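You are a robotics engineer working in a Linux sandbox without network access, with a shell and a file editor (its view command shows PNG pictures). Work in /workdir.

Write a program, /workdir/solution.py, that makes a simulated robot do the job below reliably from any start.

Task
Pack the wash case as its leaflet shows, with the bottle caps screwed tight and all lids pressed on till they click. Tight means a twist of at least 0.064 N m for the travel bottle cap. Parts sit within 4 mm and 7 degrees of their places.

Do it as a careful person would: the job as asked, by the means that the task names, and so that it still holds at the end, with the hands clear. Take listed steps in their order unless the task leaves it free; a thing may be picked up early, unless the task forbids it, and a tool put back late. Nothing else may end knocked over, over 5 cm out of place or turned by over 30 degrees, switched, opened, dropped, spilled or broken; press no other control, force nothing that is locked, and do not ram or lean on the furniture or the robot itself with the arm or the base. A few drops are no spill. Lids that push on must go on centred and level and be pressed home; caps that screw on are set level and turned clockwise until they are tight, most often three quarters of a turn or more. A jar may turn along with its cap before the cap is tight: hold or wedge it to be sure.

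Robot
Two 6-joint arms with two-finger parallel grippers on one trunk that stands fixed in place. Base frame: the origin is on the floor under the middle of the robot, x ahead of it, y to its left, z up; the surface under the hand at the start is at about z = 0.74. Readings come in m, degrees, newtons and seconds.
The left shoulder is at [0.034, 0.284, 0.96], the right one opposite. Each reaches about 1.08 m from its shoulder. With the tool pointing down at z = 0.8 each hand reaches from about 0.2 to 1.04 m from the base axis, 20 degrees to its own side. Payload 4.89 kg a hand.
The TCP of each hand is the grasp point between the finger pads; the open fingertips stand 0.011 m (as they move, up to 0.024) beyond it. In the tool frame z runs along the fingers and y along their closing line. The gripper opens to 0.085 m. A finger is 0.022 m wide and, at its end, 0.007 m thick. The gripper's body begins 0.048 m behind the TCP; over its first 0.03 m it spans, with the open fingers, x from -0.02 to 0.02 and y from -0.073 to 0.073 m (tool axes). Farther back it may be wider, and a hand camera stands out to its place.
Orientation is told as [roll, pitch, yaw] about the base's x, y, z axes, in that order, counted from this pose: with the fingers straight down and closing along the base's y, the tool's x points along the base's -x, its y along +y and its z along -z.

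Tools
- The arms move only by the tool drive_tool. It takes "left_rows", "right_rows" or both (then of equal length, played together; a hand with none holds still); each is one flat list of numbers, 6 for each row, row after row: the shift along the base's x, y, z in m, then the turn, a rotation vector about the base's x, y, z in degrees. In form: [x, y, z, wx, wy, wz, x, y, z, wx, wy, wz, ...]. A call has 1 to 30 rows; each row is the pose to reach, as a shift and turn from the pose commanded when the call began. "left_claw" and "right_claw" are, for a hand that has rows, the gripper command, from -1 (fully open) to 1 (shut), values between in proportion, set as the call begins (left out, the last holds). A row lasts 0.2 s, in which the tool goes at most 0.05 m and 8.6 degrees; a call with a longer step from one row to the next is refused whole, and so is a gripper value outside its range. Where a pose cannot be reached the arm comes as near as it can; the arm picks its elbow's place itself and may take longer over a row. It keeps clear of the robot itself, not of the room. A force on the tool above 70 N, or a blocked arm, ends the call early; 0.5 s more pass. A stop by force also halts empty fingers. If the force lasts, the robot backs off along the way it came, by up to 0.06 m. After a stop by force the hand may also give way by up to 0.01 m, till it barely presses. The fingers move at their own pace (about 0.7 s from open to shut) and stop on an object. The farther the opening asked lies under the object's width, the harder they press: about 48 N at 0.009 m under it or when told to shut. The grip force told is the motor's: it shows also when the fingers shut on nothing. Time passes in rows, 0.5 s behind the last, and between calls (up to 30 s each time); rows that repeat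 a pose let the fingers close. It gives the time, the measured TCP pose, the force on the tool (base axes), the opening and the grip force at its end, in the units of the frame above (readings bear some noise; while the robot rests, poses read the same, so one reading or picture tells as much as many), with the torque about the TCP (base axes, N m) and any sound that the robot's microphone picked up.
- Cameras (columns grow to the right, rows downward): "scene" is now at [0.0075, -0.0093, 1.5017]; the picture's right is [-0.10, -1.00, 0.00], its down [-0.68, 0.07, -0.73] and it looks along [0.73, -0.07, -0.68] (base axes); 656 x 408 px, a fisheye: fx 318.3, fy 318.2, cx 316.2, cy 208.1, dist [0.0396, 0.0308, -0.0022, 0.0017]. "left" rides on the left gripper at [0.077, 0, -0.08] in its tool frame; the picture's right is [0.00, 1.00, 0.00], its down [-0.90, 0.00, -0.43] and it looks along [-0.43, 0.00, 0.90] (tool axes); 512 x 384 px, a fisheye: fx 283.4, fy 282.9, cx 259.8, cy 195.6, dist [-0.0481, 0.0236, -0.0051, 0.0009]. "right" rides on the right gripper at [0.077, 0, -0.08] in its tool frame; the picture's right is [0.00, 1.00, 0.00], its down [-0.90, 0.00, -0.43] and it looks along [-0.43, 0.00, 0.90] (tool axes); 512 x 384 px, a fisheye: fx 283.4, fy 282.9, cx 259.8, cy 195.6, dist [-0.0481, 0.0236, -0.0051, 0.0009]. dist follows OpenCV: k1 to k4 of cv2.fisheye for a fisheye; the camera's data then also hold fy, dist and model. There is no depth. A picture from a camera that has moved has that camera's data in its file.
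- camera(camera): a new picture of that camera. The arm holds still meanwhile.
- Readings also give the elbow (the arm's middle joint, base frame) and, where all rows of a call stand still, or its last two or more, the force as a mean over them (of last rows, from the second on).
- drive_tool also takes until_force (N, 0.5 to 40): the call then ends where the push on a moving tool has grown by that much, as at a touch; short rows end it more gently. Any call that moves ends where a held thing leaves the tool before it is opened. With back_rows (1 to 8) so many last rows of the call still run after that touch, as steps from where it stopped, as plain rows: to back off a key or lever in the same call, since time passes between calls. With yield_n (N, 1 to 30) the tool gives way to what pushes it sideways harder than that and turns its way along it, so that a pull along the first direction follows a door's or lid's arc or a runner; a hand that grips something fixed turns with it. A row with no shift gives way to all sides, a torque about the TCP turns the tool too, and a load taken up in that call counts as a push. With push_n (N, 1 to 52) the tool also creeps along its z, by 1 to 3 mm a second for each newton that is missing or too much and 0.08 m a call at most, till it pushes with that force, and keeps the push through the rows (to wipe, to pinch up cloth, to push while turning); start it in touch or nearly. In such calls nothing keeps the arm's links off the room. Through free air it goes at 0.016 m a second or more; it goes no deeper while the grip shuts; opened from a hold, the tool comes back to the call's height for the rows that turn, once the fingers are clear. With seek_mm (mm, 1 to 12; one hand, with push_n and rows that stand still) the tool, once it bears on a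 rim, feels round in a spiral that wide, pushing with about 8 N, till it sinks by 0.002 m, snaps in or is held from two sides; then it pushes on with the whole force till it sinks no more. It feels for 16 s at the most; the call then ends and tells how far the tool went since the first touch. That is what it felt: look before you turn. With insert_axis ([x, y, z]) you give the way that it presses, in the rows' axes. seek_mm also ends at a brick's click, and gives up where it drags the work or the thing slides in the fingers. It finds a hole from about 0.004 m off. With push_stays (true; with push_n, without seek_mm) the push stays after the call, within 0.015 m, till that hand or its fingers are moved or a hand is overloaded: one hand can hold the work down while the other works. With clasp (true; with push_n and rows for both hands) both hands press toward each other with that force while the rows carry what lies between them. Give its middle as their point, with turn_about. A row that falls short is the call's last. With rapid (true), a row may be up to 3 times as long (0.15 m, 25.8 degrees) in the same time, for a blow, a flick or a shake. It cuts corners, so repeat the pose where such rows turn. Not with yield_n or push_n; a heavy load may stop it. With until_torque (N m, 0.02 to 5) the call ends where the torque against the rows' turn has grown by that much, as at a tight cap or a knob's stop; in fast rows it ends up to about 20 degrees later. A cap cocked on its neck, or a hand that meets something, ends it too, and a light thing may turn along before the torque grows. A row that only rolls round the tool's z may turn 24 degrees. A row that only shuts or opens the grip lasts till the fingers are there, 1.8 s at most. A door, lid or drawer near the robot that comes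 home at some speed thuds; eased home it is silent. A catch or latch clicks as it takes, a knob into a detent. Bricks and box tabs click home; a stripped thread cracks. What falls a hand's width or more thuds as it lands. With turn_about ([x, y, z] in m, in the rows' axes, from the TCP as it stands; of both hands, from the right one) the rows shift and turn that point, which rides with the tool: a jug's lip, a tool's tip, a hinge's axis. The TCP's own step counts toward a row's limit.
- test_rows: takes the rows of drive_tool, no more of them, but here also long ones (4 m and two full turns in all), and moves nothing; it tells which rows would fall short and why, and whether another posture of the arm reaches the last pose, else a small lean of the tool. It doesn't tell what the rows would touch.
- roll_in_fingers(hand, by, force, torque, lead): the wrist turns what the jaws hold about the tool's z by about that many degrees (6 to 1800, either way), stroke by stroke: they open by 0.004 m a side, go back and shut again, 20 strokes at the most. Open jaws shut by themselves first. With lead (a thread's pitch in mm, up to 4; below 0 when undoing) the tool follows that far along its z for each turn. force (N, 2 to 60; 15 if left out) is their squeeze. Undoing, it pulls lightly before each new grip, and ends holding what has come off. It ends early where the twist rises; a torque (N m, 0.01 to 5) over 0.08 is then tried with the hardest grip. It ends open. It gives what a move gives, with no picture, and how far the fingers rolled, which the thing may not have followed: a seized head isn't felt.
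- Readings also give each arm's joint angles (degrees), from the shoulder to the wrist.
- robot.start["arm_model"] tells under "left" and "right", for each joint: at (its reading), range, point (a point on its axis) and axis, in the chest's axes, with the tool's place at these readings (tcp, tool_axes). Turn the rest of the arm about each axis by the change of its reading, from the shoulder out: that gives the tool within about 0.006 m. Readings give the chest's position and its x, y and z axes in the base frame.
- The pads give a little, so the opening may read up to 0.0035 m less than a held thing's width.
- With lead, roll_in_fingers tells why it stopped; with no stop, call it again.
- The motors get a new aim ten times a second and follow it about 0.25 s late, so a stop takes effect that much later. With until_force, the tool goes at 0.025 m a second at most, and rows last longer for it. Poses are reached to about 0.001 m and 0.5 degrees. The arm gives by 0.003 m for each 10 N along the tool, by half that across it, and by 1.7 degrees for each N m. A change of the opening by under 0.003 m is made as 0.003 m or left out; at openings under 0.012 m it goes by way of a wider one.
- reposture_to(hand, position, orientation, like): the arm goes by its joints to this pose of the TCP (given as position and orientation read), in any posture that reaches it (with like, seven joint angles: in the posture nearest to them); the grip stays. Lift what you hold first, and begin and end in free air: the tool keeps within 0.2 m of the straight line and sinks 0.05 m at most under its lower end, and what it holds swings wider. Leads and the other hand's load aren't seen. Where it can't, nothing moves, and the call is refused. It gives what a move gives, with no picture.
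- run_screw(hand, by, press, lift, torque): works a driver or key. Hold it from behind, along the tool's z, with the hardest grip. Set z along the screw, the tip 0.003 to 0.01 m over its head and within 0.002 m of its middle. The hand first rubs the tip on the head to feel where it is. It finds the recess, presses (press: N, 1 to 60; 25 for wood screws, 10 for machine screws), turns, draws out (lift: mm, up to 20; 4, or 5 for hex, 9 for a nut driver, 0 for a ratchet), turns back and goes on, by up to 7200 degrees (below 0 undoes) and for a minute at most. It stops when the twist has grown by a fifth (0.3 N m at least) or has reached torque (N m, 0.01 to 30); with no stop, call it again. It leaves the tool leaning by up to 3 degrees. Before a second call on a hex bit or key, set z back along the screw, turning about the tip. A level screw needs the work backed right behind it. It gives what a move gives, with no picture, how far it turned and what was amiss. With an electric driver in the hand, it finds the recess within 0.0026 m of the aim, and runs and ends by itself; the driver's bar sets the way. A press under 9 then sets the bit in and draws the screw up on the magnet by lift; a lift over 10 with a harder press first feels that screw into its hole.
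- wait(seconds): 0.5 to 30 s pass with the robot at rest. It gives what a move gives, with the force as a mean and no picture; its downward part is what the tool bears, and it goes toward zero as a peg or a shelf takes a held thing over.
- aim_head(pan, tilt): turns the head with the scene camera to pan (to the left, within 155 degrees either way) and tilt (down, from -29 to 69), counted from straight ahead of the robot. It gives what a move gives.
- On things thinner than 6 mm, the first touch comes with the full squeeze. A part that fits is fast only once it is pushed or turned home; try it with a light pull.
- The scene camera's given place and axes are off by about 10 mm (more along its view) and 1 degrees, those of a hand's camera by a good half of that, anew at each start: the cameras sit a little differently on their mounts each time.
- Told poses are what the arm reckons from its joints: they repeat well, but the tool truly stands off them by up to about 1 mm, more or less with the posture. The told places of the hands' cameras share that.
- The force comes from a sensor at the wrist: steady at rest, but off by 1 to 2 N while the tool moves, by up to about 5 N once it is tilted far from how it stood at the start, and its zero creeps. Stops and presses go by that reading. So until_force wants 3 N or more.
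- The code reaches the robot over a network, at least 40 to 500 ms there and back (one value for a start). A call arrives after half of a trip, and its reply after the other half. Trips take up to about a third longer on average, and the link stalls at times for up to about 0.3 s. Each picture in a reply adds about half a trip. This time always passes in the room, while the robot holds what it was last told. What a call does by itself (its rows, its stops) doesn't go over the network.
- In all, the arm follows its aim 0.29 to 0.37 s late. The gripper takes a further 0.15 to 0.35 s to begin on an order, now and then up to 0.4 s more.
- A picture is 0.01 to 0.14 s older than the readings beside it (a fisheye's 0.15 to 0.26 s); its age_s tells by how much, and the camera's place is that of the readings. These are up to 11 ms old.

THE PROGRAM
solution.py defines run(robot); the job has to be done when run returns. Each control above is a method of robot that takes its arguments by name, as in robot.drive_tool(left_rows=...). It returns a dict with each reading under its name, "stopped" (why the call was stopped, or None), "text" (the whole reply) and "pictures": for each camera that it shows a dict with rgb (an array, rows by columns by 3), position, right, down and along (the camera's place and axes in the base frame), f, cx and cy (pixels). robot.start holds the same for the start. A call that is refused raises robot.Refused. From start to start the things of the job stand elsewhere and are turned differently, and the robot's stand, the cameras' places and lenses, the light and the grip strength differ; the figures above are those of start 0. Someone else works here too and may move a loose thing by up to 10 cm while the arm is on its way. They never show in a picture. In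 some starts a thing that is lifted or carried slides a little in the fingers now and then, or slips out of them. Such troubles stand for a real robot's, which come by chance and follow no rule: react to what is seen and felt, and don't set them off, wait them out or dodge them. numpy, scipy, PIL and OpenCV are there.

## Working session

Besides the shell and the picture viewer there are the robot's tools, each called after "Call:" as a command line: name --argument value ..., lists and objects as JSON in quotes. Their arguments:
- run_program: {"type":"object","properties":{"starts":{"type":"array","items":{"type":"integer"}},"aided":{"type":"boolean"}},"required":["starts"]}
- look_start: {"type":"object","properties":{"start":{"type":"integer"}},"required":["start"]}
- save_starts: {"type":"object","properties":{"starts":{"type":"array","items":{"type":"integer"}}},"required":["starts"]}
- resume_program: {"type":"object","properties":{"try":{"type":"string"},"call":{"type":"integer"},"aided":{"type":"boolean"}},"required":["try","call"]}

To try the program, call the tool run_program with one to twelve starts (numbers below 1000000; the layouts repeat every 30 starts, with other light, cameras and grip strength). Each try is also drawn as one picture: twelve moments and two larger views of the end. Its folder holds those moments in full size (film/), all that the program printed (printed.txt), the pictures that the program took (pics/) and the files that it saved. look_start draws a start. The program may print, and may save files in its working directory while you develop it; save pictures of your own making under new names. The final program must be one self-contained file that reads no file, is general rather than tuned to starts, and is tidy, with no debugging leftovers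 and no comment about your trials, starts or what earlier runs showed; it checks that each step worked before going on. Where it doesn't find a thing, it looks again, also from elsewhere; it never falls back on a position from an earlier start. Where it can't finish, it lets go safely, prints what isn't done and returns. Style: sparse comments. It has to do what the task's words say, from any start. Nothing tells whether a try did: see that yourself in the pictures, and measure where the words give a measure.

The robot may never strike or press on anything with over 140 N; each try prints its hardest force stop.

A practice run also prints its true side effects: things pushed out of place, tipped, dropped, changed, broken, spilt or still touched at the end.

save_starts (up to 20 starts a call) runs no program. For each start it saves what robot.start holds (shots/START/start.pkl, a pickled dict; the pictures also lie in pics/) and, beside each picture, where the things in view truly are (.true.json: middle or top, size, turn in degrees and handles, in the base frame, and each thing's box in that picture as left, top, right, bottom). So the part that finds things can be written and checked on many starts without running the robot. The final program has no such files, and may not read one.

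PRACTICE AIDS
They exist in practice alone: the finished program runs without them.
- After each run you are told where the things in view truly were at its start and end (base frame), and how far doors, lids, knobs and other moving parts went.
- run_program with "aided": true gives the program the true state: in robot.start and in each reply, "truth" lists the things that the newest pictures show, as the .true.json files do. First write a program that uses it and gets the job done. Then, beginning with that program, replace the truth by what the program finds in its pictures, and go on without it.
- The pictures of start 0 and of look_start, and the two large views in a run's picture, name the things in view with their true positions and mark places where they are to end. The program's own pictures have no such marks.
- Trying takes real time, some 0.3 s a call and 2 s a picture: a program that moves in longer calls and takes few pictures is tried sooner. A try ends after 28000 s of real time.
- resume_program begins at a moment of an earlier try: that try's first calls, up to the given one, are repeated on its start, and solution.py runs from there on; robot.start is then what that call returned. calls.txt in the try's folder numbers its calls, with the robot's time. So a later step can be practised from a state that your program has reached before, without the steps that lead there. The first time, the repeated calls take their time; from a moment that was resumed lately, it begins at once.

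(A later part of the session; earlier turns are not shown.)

View /workdir/pics/m0.png

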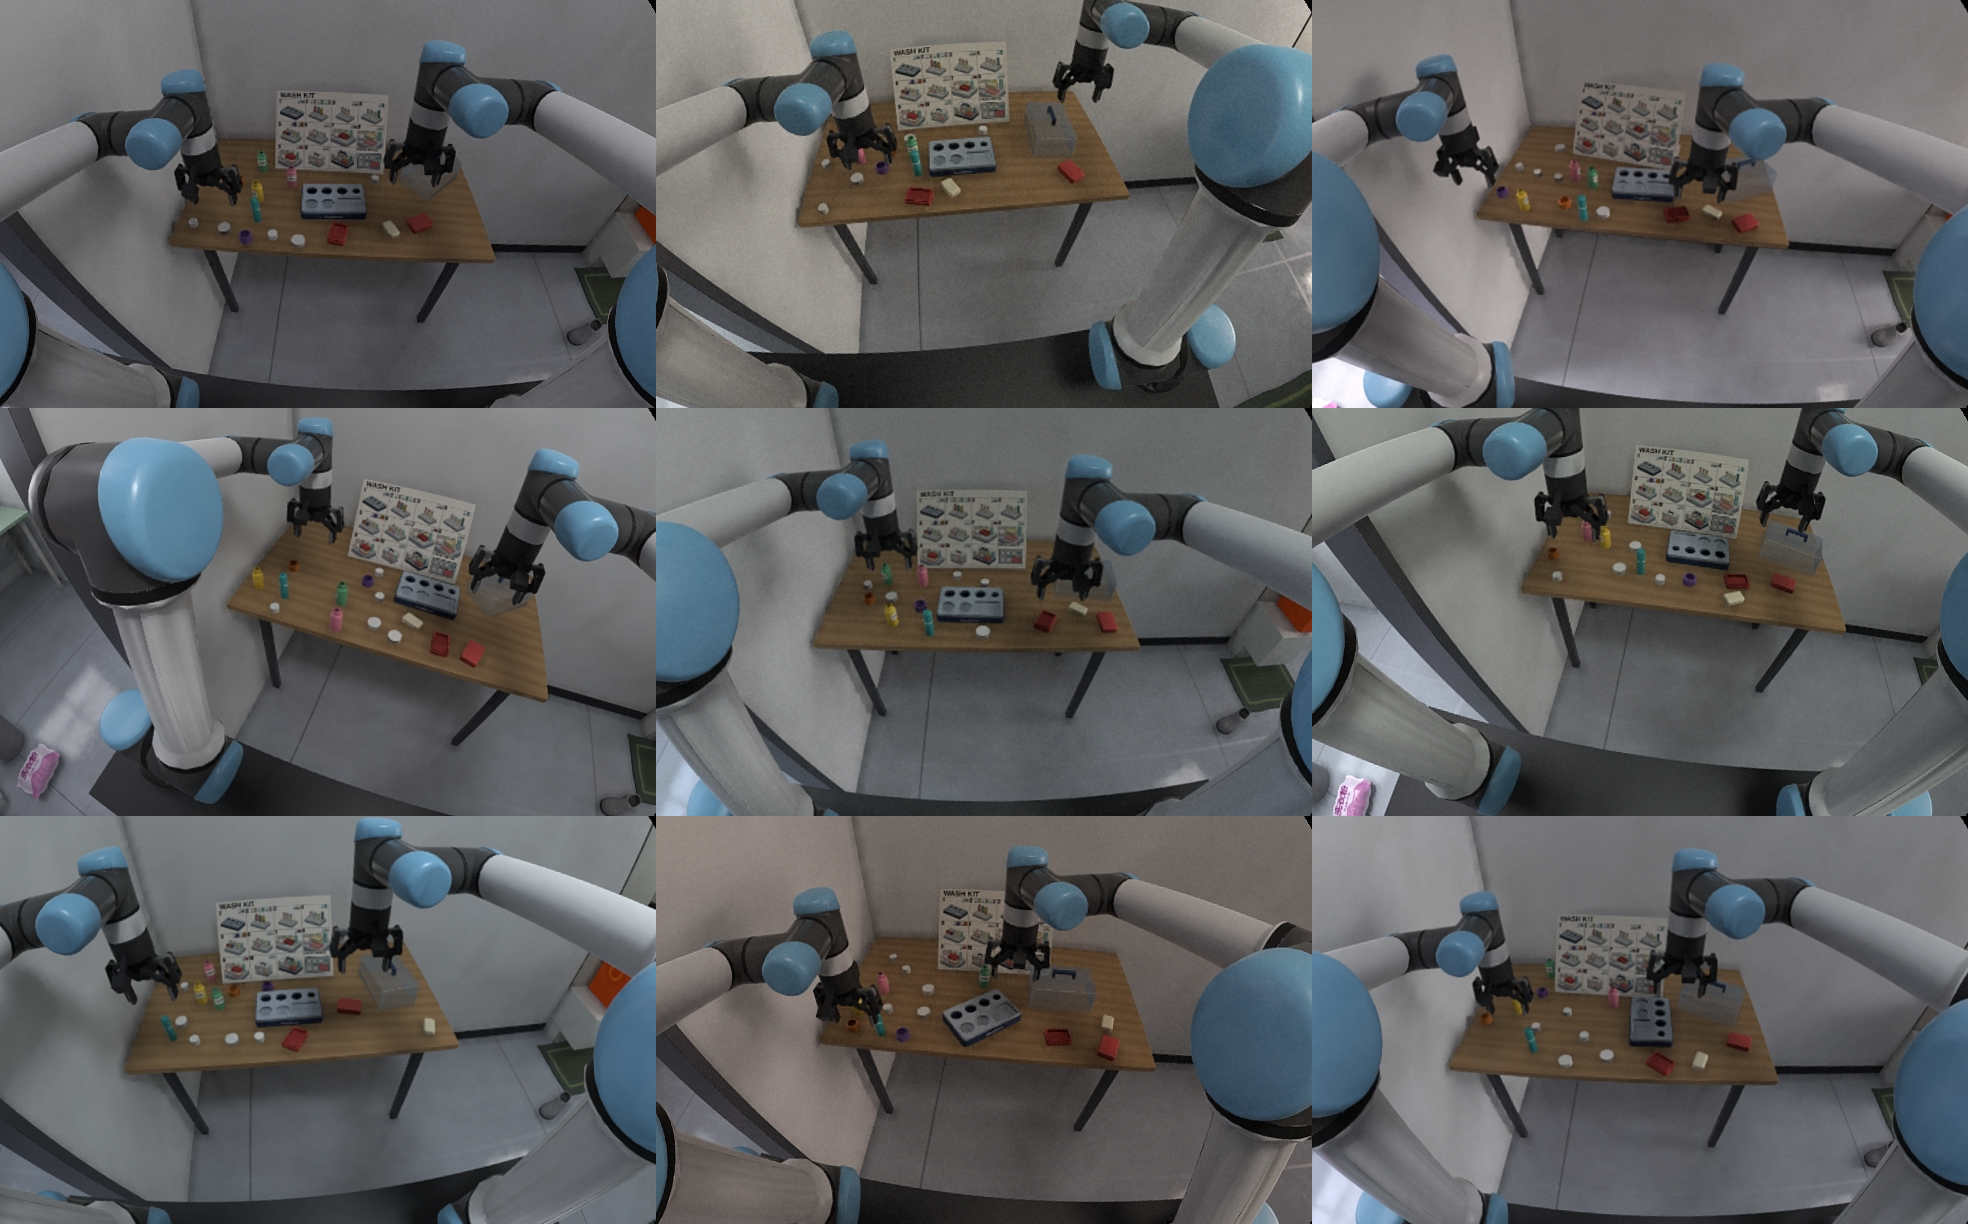

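View /workdir/pics/m1.png

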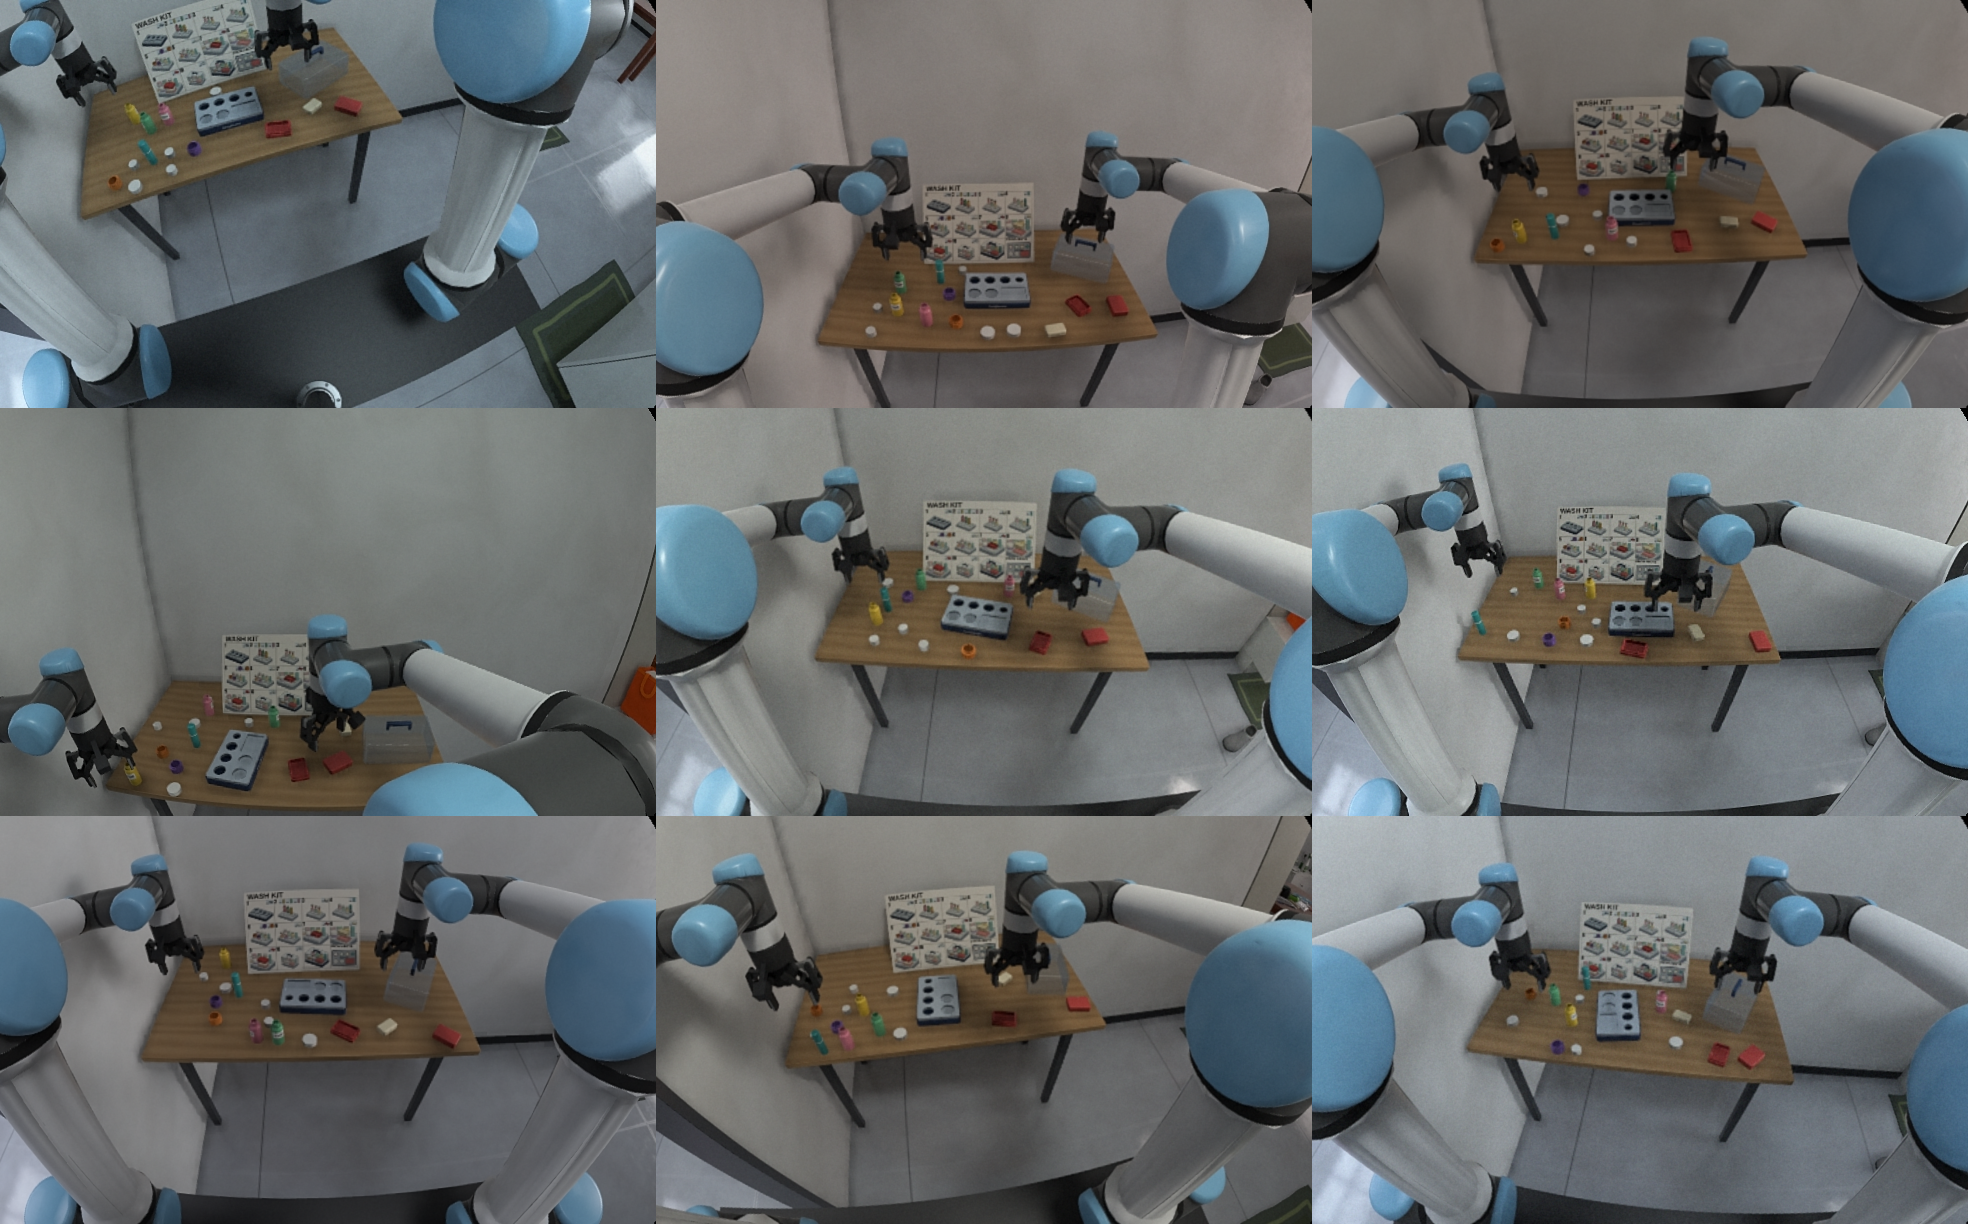

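View /workdir/pics/lay.png

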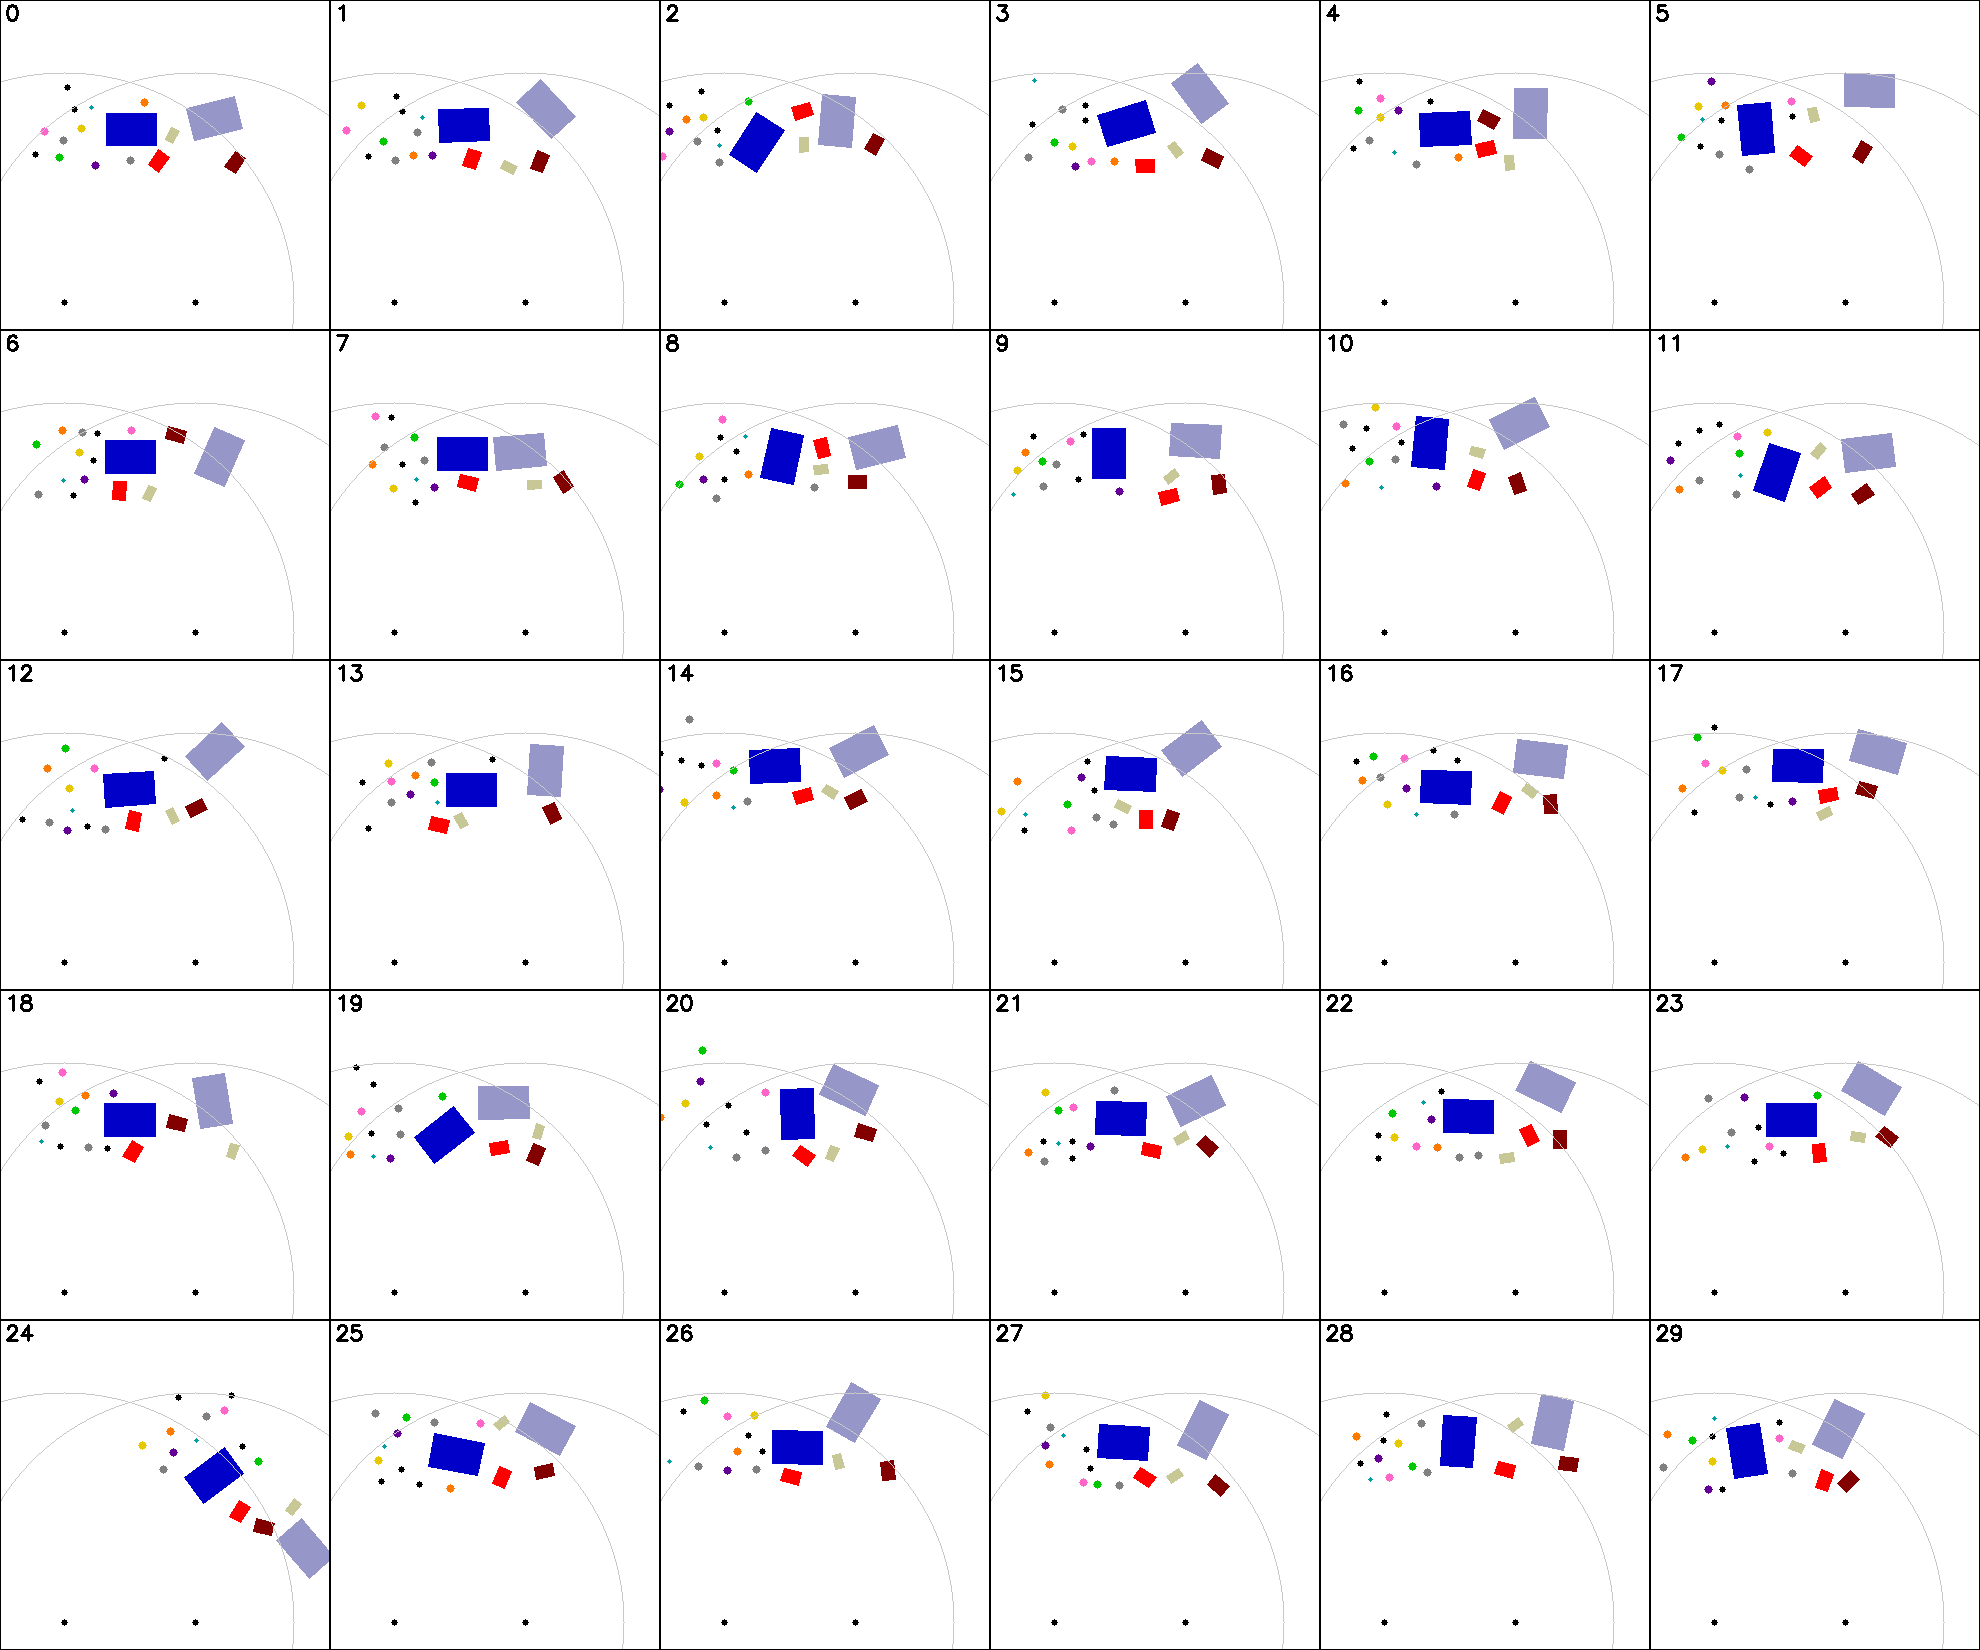

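```bash
mkdir -p /workdir/dev; cd /workdir; cat > dev/lib0.py <<'E'
import numpy as np, cv2, pickle, time, os
from scipy.spatial.transform import Rotation as Rot
R0=np.diag([-1.,1,-1])
def ori(o): return Rot.from_euler('xyz',o,degrees=True).as_matrix()@R0
def pose(yaw=0,pitch=0,roll=0): return ori([roll,pitch,yaw])
def rv(R): return Rot.from_matrix(R).as_rotvec(degrees=True)
class B:
    def __init__(s,robot):
        s.r=robot; s.last=robot.start; s.n=0
        s.p={h:np.array(robot.start[h+'_position']) for h in('left','right')}
        s.R={h:ori(robot.start[h+'_orientation']) for h in('left','right')}
    def sync(s,h):
        s.p[h]=np.array(s.last[h+'_position']); s.R[h]=ori(s.last[h+'_orientation'])
    def show(s,h,tag=''):
        l=s.last
        print(tag,'t',l['time_s'],h,l[h+'_position'],l[h+'_orientation'],'F',l[h+'_contact_force'],'T',l[h+'_ft_torque'],'w',l[h+'_grip_width'],l[h+'_grasp_force'],'stop',l['stopped'],{k:v for k,v in l.items() if not k.startswith(('left','right','chest','head')) and k not in('text','pictures','truth','time_s','stopped','arm_model')})
    def move(s,h,p=None,R=None,claw=None,v=0.04,w=8,hold=0,**kw):
        p=s.p[h] if p is None else np.array(p,float); R=s.R[h] if R is None else R
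        d=p-s.p[h]; r=rv(R@s.R[h].T)
        n=max(1,int(np.ceil(max(np.linalg.norm(d)/v,np.linalg.norm(r)/w))))
        if n+hold>30:
            s.move(h,s.p[h]+d/2,Rot.from_rotvec(r/2,degrees=True).as_matrix()@s.R[h],claw,v,w,0,**kw)
            if s.last['stopped']: return s.last
            return s.move(h,p,R,claw,v,w,hold,**kw)
        rows=[np.r_[d,r]*min(1,(i+1)/n) for i in range(n+hold)]
        a={h+'_rows':[float(x) for x in np.ravel(rows)]}
        if claw is not None: a[h+'_claw']=float(claw)
        s.last=s.r.drive_tool(**a,**kw)
        s.p[h]=p; s.R[h]=R
        if s.last['stopped'] or kw: s.sync(h)
        return s.last
    def pic(s,c,name):
        r=s.r.camera(camera=c); s.last=r
        pickle.dump(r,open(name+'.pkl','wb'))
        cv2.imwrite(name+'.png',r['pictures'][c]['rgb'][...,::-1])
        return r
E
cat > dev/e1.py <<'E'
def run(robot):
    b=B(robot)
    print(os.getcwd(), os.listdir('.'))
    print(robot.start.get('truth'))
    t=time.time()
    r=b.move('right',[0.5,-0.45,1.05],pose()); print(r['text'],r.keys(),r['pictures'].keys(),time.time()-t)
    r=b.move('left',[0.78,0.03,0.98],pose(0,-45)); print(r['text'])
    b.pic('left','a0')
    k=1
    for z in (1.0,0.93,0.87):
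      for y in (0.16,0.06,-0.04):
        b.move('left',[0.88 if z>0.9 else 0.86,y,z],pose(0,-45)); b.show('left')
        b.pic('left',f'a{k}');k+=1
    b.move('left',[0.75,0.0,0.95],pose(0,0));b.show('left')
    r=b.pic('left','b0'); print(r['text'],r.get('truth'))
    b.move('left',[0.72,0.0,0.88],pose(0,25));b.show('left')
    b.pic('left','b1')
    print(time.time()-t)
E
cat dev/lib0.py dev/e1.py > solution.py
```

```text
(no output)
```

Call:
run_program --starts '[0]' --aided true

```text
start 0: the program ran to its end; ended at 26 s after 25 calls; force stops 0; side effects: none; picture: runs/004_start0/film.png
truly, at the start (base frame, m): wash case middle [0.785, -0.006, 0.757], turned -90.0 degrees; shampoo bottle middle [0.778, 0.37, 0.781], turned 18.0 degrees; shower gel bottle middle [0.663, 0.305, 0.781], turned 177.0 degrees; conditioner bottle middle [0.791, 0.211, 0.781], turned -25.0 degrees; day cream pot middle [0.904, -0.062, 0.754], turned 149.0 degrees; night cream pot middle [0.629, 0.149, 0.754], turned 4.0 degrees; toothbrush tube middle [0.881, 0.166, 0.789], turned 10.0 degrees; travel soap dish middle [0.648, -0.125, 0.749], turned -36.0 degrees; guest soap middle [0.759, -0.184, 0.752], turned -28.0 degrees; travel bottle cap middle [0.87, 0.24, 0.75], turned 54.0 degrees; travel bottle cap middle [0.677, 0.41, 0.75], turned -146.0 degrees; travel bottle cap middle [0.966, 0.27, 0.75], turned -97.0 degrees; cream pot lid middle [0.651, -0.002, 0.748], turned 0.0 degrees; cream pot lid middle [0.735, 0.291, 0.748], turned -94.0 degrees; soap dish lid middle [0.641, -0.458, 0.751], turned 145.0 degrees; wash case lid middle [0.831, -0.367, 0.797], turned 104.0 degrees
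truly, at the end (base frame, m): wash case middle [0.785, -0.006, 0.757], turned -90.0 degrees; shampoo bottle middle [0.778, 0.37, 0.781], turned 18.0 degrees; shower gel bottle middle [0.663, 0.305, 0.781], turned 177.0 degrees; conditioner bottle middle [0.791, 0.211, 0.781], turned -25.0 degrees; day cream pot middle [0.904, -0.062, 0.754], turned 149.0 degrees; night cream pot middle [0.629, 0.149, 0.754], turned 4.0 degrees; toothbrush tube middle [0.881, 0.166, 0.789], turned 10.0 degrees; travel soap dish middle [0.648, -0.125, 0.749], turned -36.0 degrees; guest soap middle [0.759, -0.184, 0.752], turned -28.0 degrees; travel bottle cap middle [0.87, 0.24, 0.75], turned 54.0 degrees; travel bottle cap middle [0.677, 0.41, 0.75], turned -146.0 degrees; travel bottle cap middle [0.966, 0.27, 0.75], turned -97.0 degrees; cream pot lid middle [0.651, -0.002, 0.748], turned 0.0 degrees; cream pot lid middle [0.735, 0.291, 0.748], turned -94.0 degrees; soap dish lid middle [0.641, -0.458, 0.751], turned 145.0 degrees; wash case lid middle [0.831, -0.367, 0.797], turned 104.0 degrees
2] w 0.0851 0.0 stop None {}
taken [{'name': 'wash case', 'centre': [0.785, -0.006, 0.757], 'size': [0.218, 0.143, 0.034], 'yaw': -90.0, 'tilt': 0, 'foot_top_z': [0.74, 0.774]}, {'name': 'shampoo bottle', 'centre': [0.778, 0.37, 0.781], 'size': [0.036, 0.036, 0.083], 'yaw': 18.0, 'tilt': 0, 'foot_top_z': [0.74, 0.823]}, {'name': 'shower gel bottle', 'centre': [0.663, 0.305, 0.781], 'size': [0.036, 0.036, 0.083], 'yaw': 177.0, 'tilt': 0, 'foot_top_z': [0.74, 0.823]}, {'name': 'conditioner bottle', 'centre': [0.791, 0.211, 0.781], 'size': [0.036, 0.036, 0.083], 'yaw': -25.0, 'tilt': 0, 'foot_top_z': [0.74, 0.823]}, {'name': 'day cream pot', 'centre': [0.904, -0.062, 0.754], 'size': [0.042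, 0.042, 0.028], 'yaw': 149.0, 'tilt': 0, 'foot_top_z': [0.74, 0.768]}, {'name': 'night cream pot', 'centre': [0.629, 0.149, 0.754], 'size': [0.042, 0.042, 0.028], 'yaw': 4.0, 'tilt': 0, 'foot_top_z': [0.74, 0.768]}, {'name': 'toothbrush tube', 'centre': [0.881, 0.166, 0.789], 'size': [0.026, 0.026, 0.098], 'yaw': 10.0, 'tilt': 0, 'foot_top_z': [0.74, 0.838]}, {'name': 'travel soap dish', 'centre': [0.648, -0.125, 0.749], 'size': [0.08, 0.056, 0.019], 'yaw': -36.0, 'tilt': 0, 'foot_top_z': [0.74, 0.759]}, {'name': 'guest soap', 'centre': [0.759, -0.184, 0.752], 'size': [0.062, 0.038, 0.024], 'yaw': -28.0, 'tilt': 0, 'foot_top_z': [0.74, 0.764]}, {'name': 'travel bottle cap', 'centre': [0.87, 0.24, 0.75], 'size': [0.03, 0.03, 0.02], 'yaw': 54.0, 'tilt': 0, 'foot_top_z': [0.74, 0.76]}, {'name': 'travel bottle cap', 'centre': [0.677, 0.41, 0.75], 'size': [0.03, 0.03, 0.02], 'yaw': -146.0, 'tilt': 0, 'foot_top_z': [0.74, 0.76]}, {'name': 'travel bottle cap', 'centre': [0.966, 0.27, 0.75], 'size': [0.03, 0.03, 0.02], 'yaw': -97.0, 'tilt': 0, 'foot_top_z': [0.74, 0.76]}, {'name': 'cream pot lid', 'centre': [0.651, -0.002, 0.748], 'size': [0.042, 0.042, 0.016], 'yaw': 0.0, 'tilt': 0, 'foot_top_z': [0.74, 0.756]}, {'name': 'cream pot lid', 'centre': [0.735, 0.291, 0.748], 'size': [0.042, 0.042, 0.016], 'yaw': -94.0, 'tilt': 0, 'foot_top_z': [0.74, 0.756]}, {'name': 'soap dish lid', 'centre': [0.641, -0.458, 0.751], 'size': [0.08, 0.056, 0.022], 'yaw': 145.0, 'tilt': 0, 'foot_top_z': [0.74, 0.762]}, {'name': 'wash case lid', 'centre': [0.831, -0.367, 0.797], 'size': [0.218, 0.143, 0.114], 'yaw': 104.0, 'tilt': 0, 'foot_top_z': [0.74, 0.854]}]
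 t 25.4 left [0.7191, 0.0002, 0.8804] [0.2, 25.1, 0.1] F [0.3, -0.1, -0.1] T [-0.02, -0.03, -0.07] w 0.0851 0.2 stop None {}
22.65633797645569
```

```bash
cd /workdir/runs/004_start0; ls -R . | head -80; cut -c1-400 printed.txt | head -80; cat calls.txt | cut -c1-200 | head -30
```

```text
.:
a0.pkl
a0.png
a1.pkl
a1.png
a2.pkl
a2.png
a3.pkl
a3.png
a4.pkl
a4.png
a5.pkl
a5.png
a6.pkl
a6.png
a7.pkl
a7.png
a8.pkl
a8.png
a9.pkl
a9.png
b0.pkl
b0.png
b1.pkl
b1.png
calls.txt
film
film.png
pics
printed.txt
solution.py

./film:
00_0s.png
01_0s.png
02_6s.png
03_6s.png
04_12s.png
05_12s.png
06_19s.png
07_19s.png
08_25s.png
09_25s.png
10_26s.png
11_26s.png

./pics:
000_left.json
000_left.png
000_right.json
000_right.png
000_scene.json
000_scene.png
003_left.json
003_left.png
006_left.json
006_left.png
008_left.json
008_left.png
010_left.json
010_left.png
013_left.json
013_left.png
015_left.json
015_left.png
017_left.json
017_left.png
020_left.json
020_left.png
022_left.json
022_left.png
024_left.json
024_left.png
026_left.json
026_left.png
029_left.json
029_left.png
/workdir/runs/004_start0 ['.link', 'solution.py', 'printed.txt', 'pics']
[{'name': 'wash case', 'centre': [0.785, -0.006, 0.757], 'size': [0.218, 0.143, 0.034], 'yaw': -90.0, 'tilt': 0, 'foot_top_z': [0.74, 0.774]}, {'name': 'shampoo bottle', 'centre': [0.778, 0.37, 0.781], 'size': [0.036, 0.036, 0.083], 'yaw': 18.0, 'tilt': 0, 'foot_top_z': [0.74, 0.823]}, {'name': 'shower gel bottle', 'centre': [0.663, 0.305, 0.781], 'size': [0.036, 0.036, 0.083], 'yaw': 177.0, 'tilt
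time_s: 1.9
left_position: [0.5251, 0.1944, 1.0314]
left_orientation: [0.0, 0.1, 0.0]
left_contact_force: [-0.1, 0.0, 0.2]
left_ft_torque: [0.0, -0.03, -0.02]
left_grip_width: 0.0851
left_grasp_force: 0.0
left_joint angles: [10.8, 3.1, 0.0, 103.3, 106.4, 90.0, 10.8]
left_elbow: [0.0821, 0.409, 1.3838]
right_position: [0.4996, -0.4496, 1.0503]
right_orientation: [0.2, -0.2, 0.0]
right_contact_force: [-0.2, 0.1, 0.1]
right_ft_torque: [-0.04, -0.03, 0.0]
right_grip_width: 0.0851
right_grasp_force: 0.1
right_joint angles: [-21.7, -8.5, 0.0, 111.5, 103.1, 89.7, -21.7]
right_elbow: [0.004, -0.3901, 1.3799]
right joints allow a turn about the tool's z of: [190.0, -150.0]
chest position: [0.0001, -0.0001, 0.9601]
chest axes: [[1.0, -0.0001, 0.0], [0.0001, 1.0, 0.0], [0.0, 0.0, 1.0]]
head pan, tilt: [-5.7, 42.9] dict_keys(['stopped', 'text', 'time_s', 'left_position', 'left_orientation', 'left_contact_force', 'left_ft_torque', 'left_grip_width', 'left_grasp_force', 'left_joint angles', 'left_elbow', 'right_position', 'right_orientation', 'right_contact_force', 'right_ft_torque', 'right_grip_width', 'right_grasp_force', 'right_joint angles', 'right_elbow', "right joints allow a
time_s: 4.1
left_position: [0.7798, 0.0297, 0.9809]
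left_orientation: [0.1, -44.9, -0.1]
left_contact_force: [-0.3, 0.3, -0.2]
left_ft_torque: [-0.07, 0.01, 0.07]
left_grip_width: 0.0851
left_grasp_force: 0.1
left_joint angles: [23.9, 37.3, 0.0, 85.7, 165.3, 106.6, 17.4]
left_elbow: [0.2921, 0.3091, 1.298]
right_position: [0.4998, -0.4497, 1.0503]
right_orientation: [0.0, -0.1, 0.0]
right_contact_force: [-0.6, 0.8, 0.0]
right_ft_torque: [-0.11, -0.06, 0.01]
right_grip_width: 0.0851
right_grasp_force: 0.0
right_joint angles: [-21.6, -8.4, 0.0, 111.4, 103.1, 90.0, -21.6]
right_elbow: [0.0049, -0.391, 1.38]
left joints allow a turn about the tool's z of: [190.0, -150.0]
chest position: [-0.0, -0.0001, 0.9601]
chest axes: [[1.0, -0.0001, 0.0002], [0.0001, 1.0, 0.0], [-0.0002, 0.0, 1.0]]
head pan, tilt: [-5.7, 42.9]
 t 5.9 left [0.8797, 0.1602, 1.0003] [-0.2, -45.0, 0.0] F [1.0, -0.2, -0.2] T [-0.02, 0.15, 0.12] w 0.0851 0.1 stop None {}
 t 8.2 left [0.8797, 0.061, 0.9998] [-0.1, -45.0, 0.0] F [1.0, -0.1, -0.7] T [0.0, 0.09, 0.11] w 0.0851 0.1 stop None {}
 t 9.6 left [0.8798, -0.0389, 0.9995] [0.1, -44.9, -0.1] F [0.9, 0.6, -1.2] T [-0.08, 0.06, 0.04] w 0.0851 0.0 stop None {}
 t 12.4 left [0.8799, 0.1602, 0.9308] [-0.1, -45.1, 0.0] F [0.6, -0.7, -0.4] T [0.04, 0.11, 0.17] w 0.0851 0.1 stop None {}
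 t 14.6 left [0.88, 0.0609, 0.9303] [-0.1, -45.1, 0.0] F [0.5, 0.0, 0.0] T [-0.03, 0.11, 0.08] w 0.0851 0.0 stop None {}
 t 16.0 left [0.8801, -0.0392, 0.9298] [0.1, -45.0, 0.0] F [1.0, -0.4, -0.5] T [0.02, 0.13, 0.14] w 0.0851 0.1 stop None {}
 t 18.9 left [0.8596, 0.1602, 0.8699] [-0.1, -45.0, 0.0] F [0.6, -0.1, -0.4] T [-0.02, 0.08, 0.12] w 0.0851 0.1 stop None {}
 t 20.2 left [0.8599, 0.0598, 0.8701] [0.1, -45.0, 0.0] F [0.4, 0.1, -0.8] T [-0.03, 0.02, 0.09] w 0.0851 0.1 stop None {}
 t 21.6 left [0.8601, -0.0403, 0.87] [0.1, -45.0, 0.0] F [0.4, 0.1, -0.7] T [-0.05, 0.06, 0.09] w 0.0851 0.0 stop None {}
 t 23.6 left [0.7497, -0.0005, 0.9503] [-0.3, -0.3, 0.0] F [-0.3, -0.3, 0.0] T [0.04, -0.04, -0.02] w 0.0851 0.0 stop None {}
taken [{'name': 'wash case', 'centre': [0.785, -0.006, 0.757], 'size': [0.218, 0.143, 0.034], 'yaw': -90.0, 'tilt': 0, 'foot_top_z': [0.74, 0.774]}, {'name': 'shampoo bottle', 'centre': [0.778, 0.37, 0.781], 'size': [0.036, 0.036, 0.083], 'yaw': 18.0, 'tilt': 0, 'foot_top_z': [0.74, 0.823]}, {'name': 'shower gel bottle', 'centre': [0.663, 0.305, 0.781], 'size': [0.036, 0.036, 0.083], 'yaw': 177.0,
 t 25.4 left [0.7191, 0.0002, 0.8804] [0.2, 25.1, 0.1] F [0.3, -0.1, -0.1] T [-0.02, -0.03, -0.07] w 0.0851 0.2 stop None {}
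22.65633797645569
1 1.9 s drive_tool
2 4.1 s drive_tool
3 4.2 s camera
4 5.9 s drive_tool
5 6.0 s camera
6 8.2 s drive_tool
7 8.2 s camera
8 9.6 s drive_tool
9 9.6 s camera
10 12.4 s drive_tool
11 12.5 s camera
12 14.6 s drive_tool
13 14.7 s camera
14 16.0 s drive_tool
15 16.1 s camera
16 18.9 s drive_tool
17 18.9 s camera
18 20.2 s drive_tool
19 20.3 s camera
20 21.6 s drive_tool
21 21.7 s camera
22 23.6 s drive_tool
23 23.7 s camera
24 25.4 s drive_tool
25 25.5 s camera
```

```bash
cd /workdir/runs/004_start0; python3 -c "
from PIL import Image
ims=[Image.open(f'a{s}.png').rotate(180) for s in range(1,10)]
W=Image.new('RGB',(512*3,384*3))
for i,m in enumerate(ims): W.paste(m,(i%3*512,i//3*384))
W.save('/workdir/pics/m.png')
ims=[Image.open(f'b{s}.png').rotate(180).resize((1024,768),Image.LANCZOS) for s in range(2)]
W=Image.new('RGB',(2048,768))
for i,m in enumerate(ims): W.paste(m,(i*1024,0))
W.save('/workdir/pics/m1.png')
"
```

```text
(no output)
```

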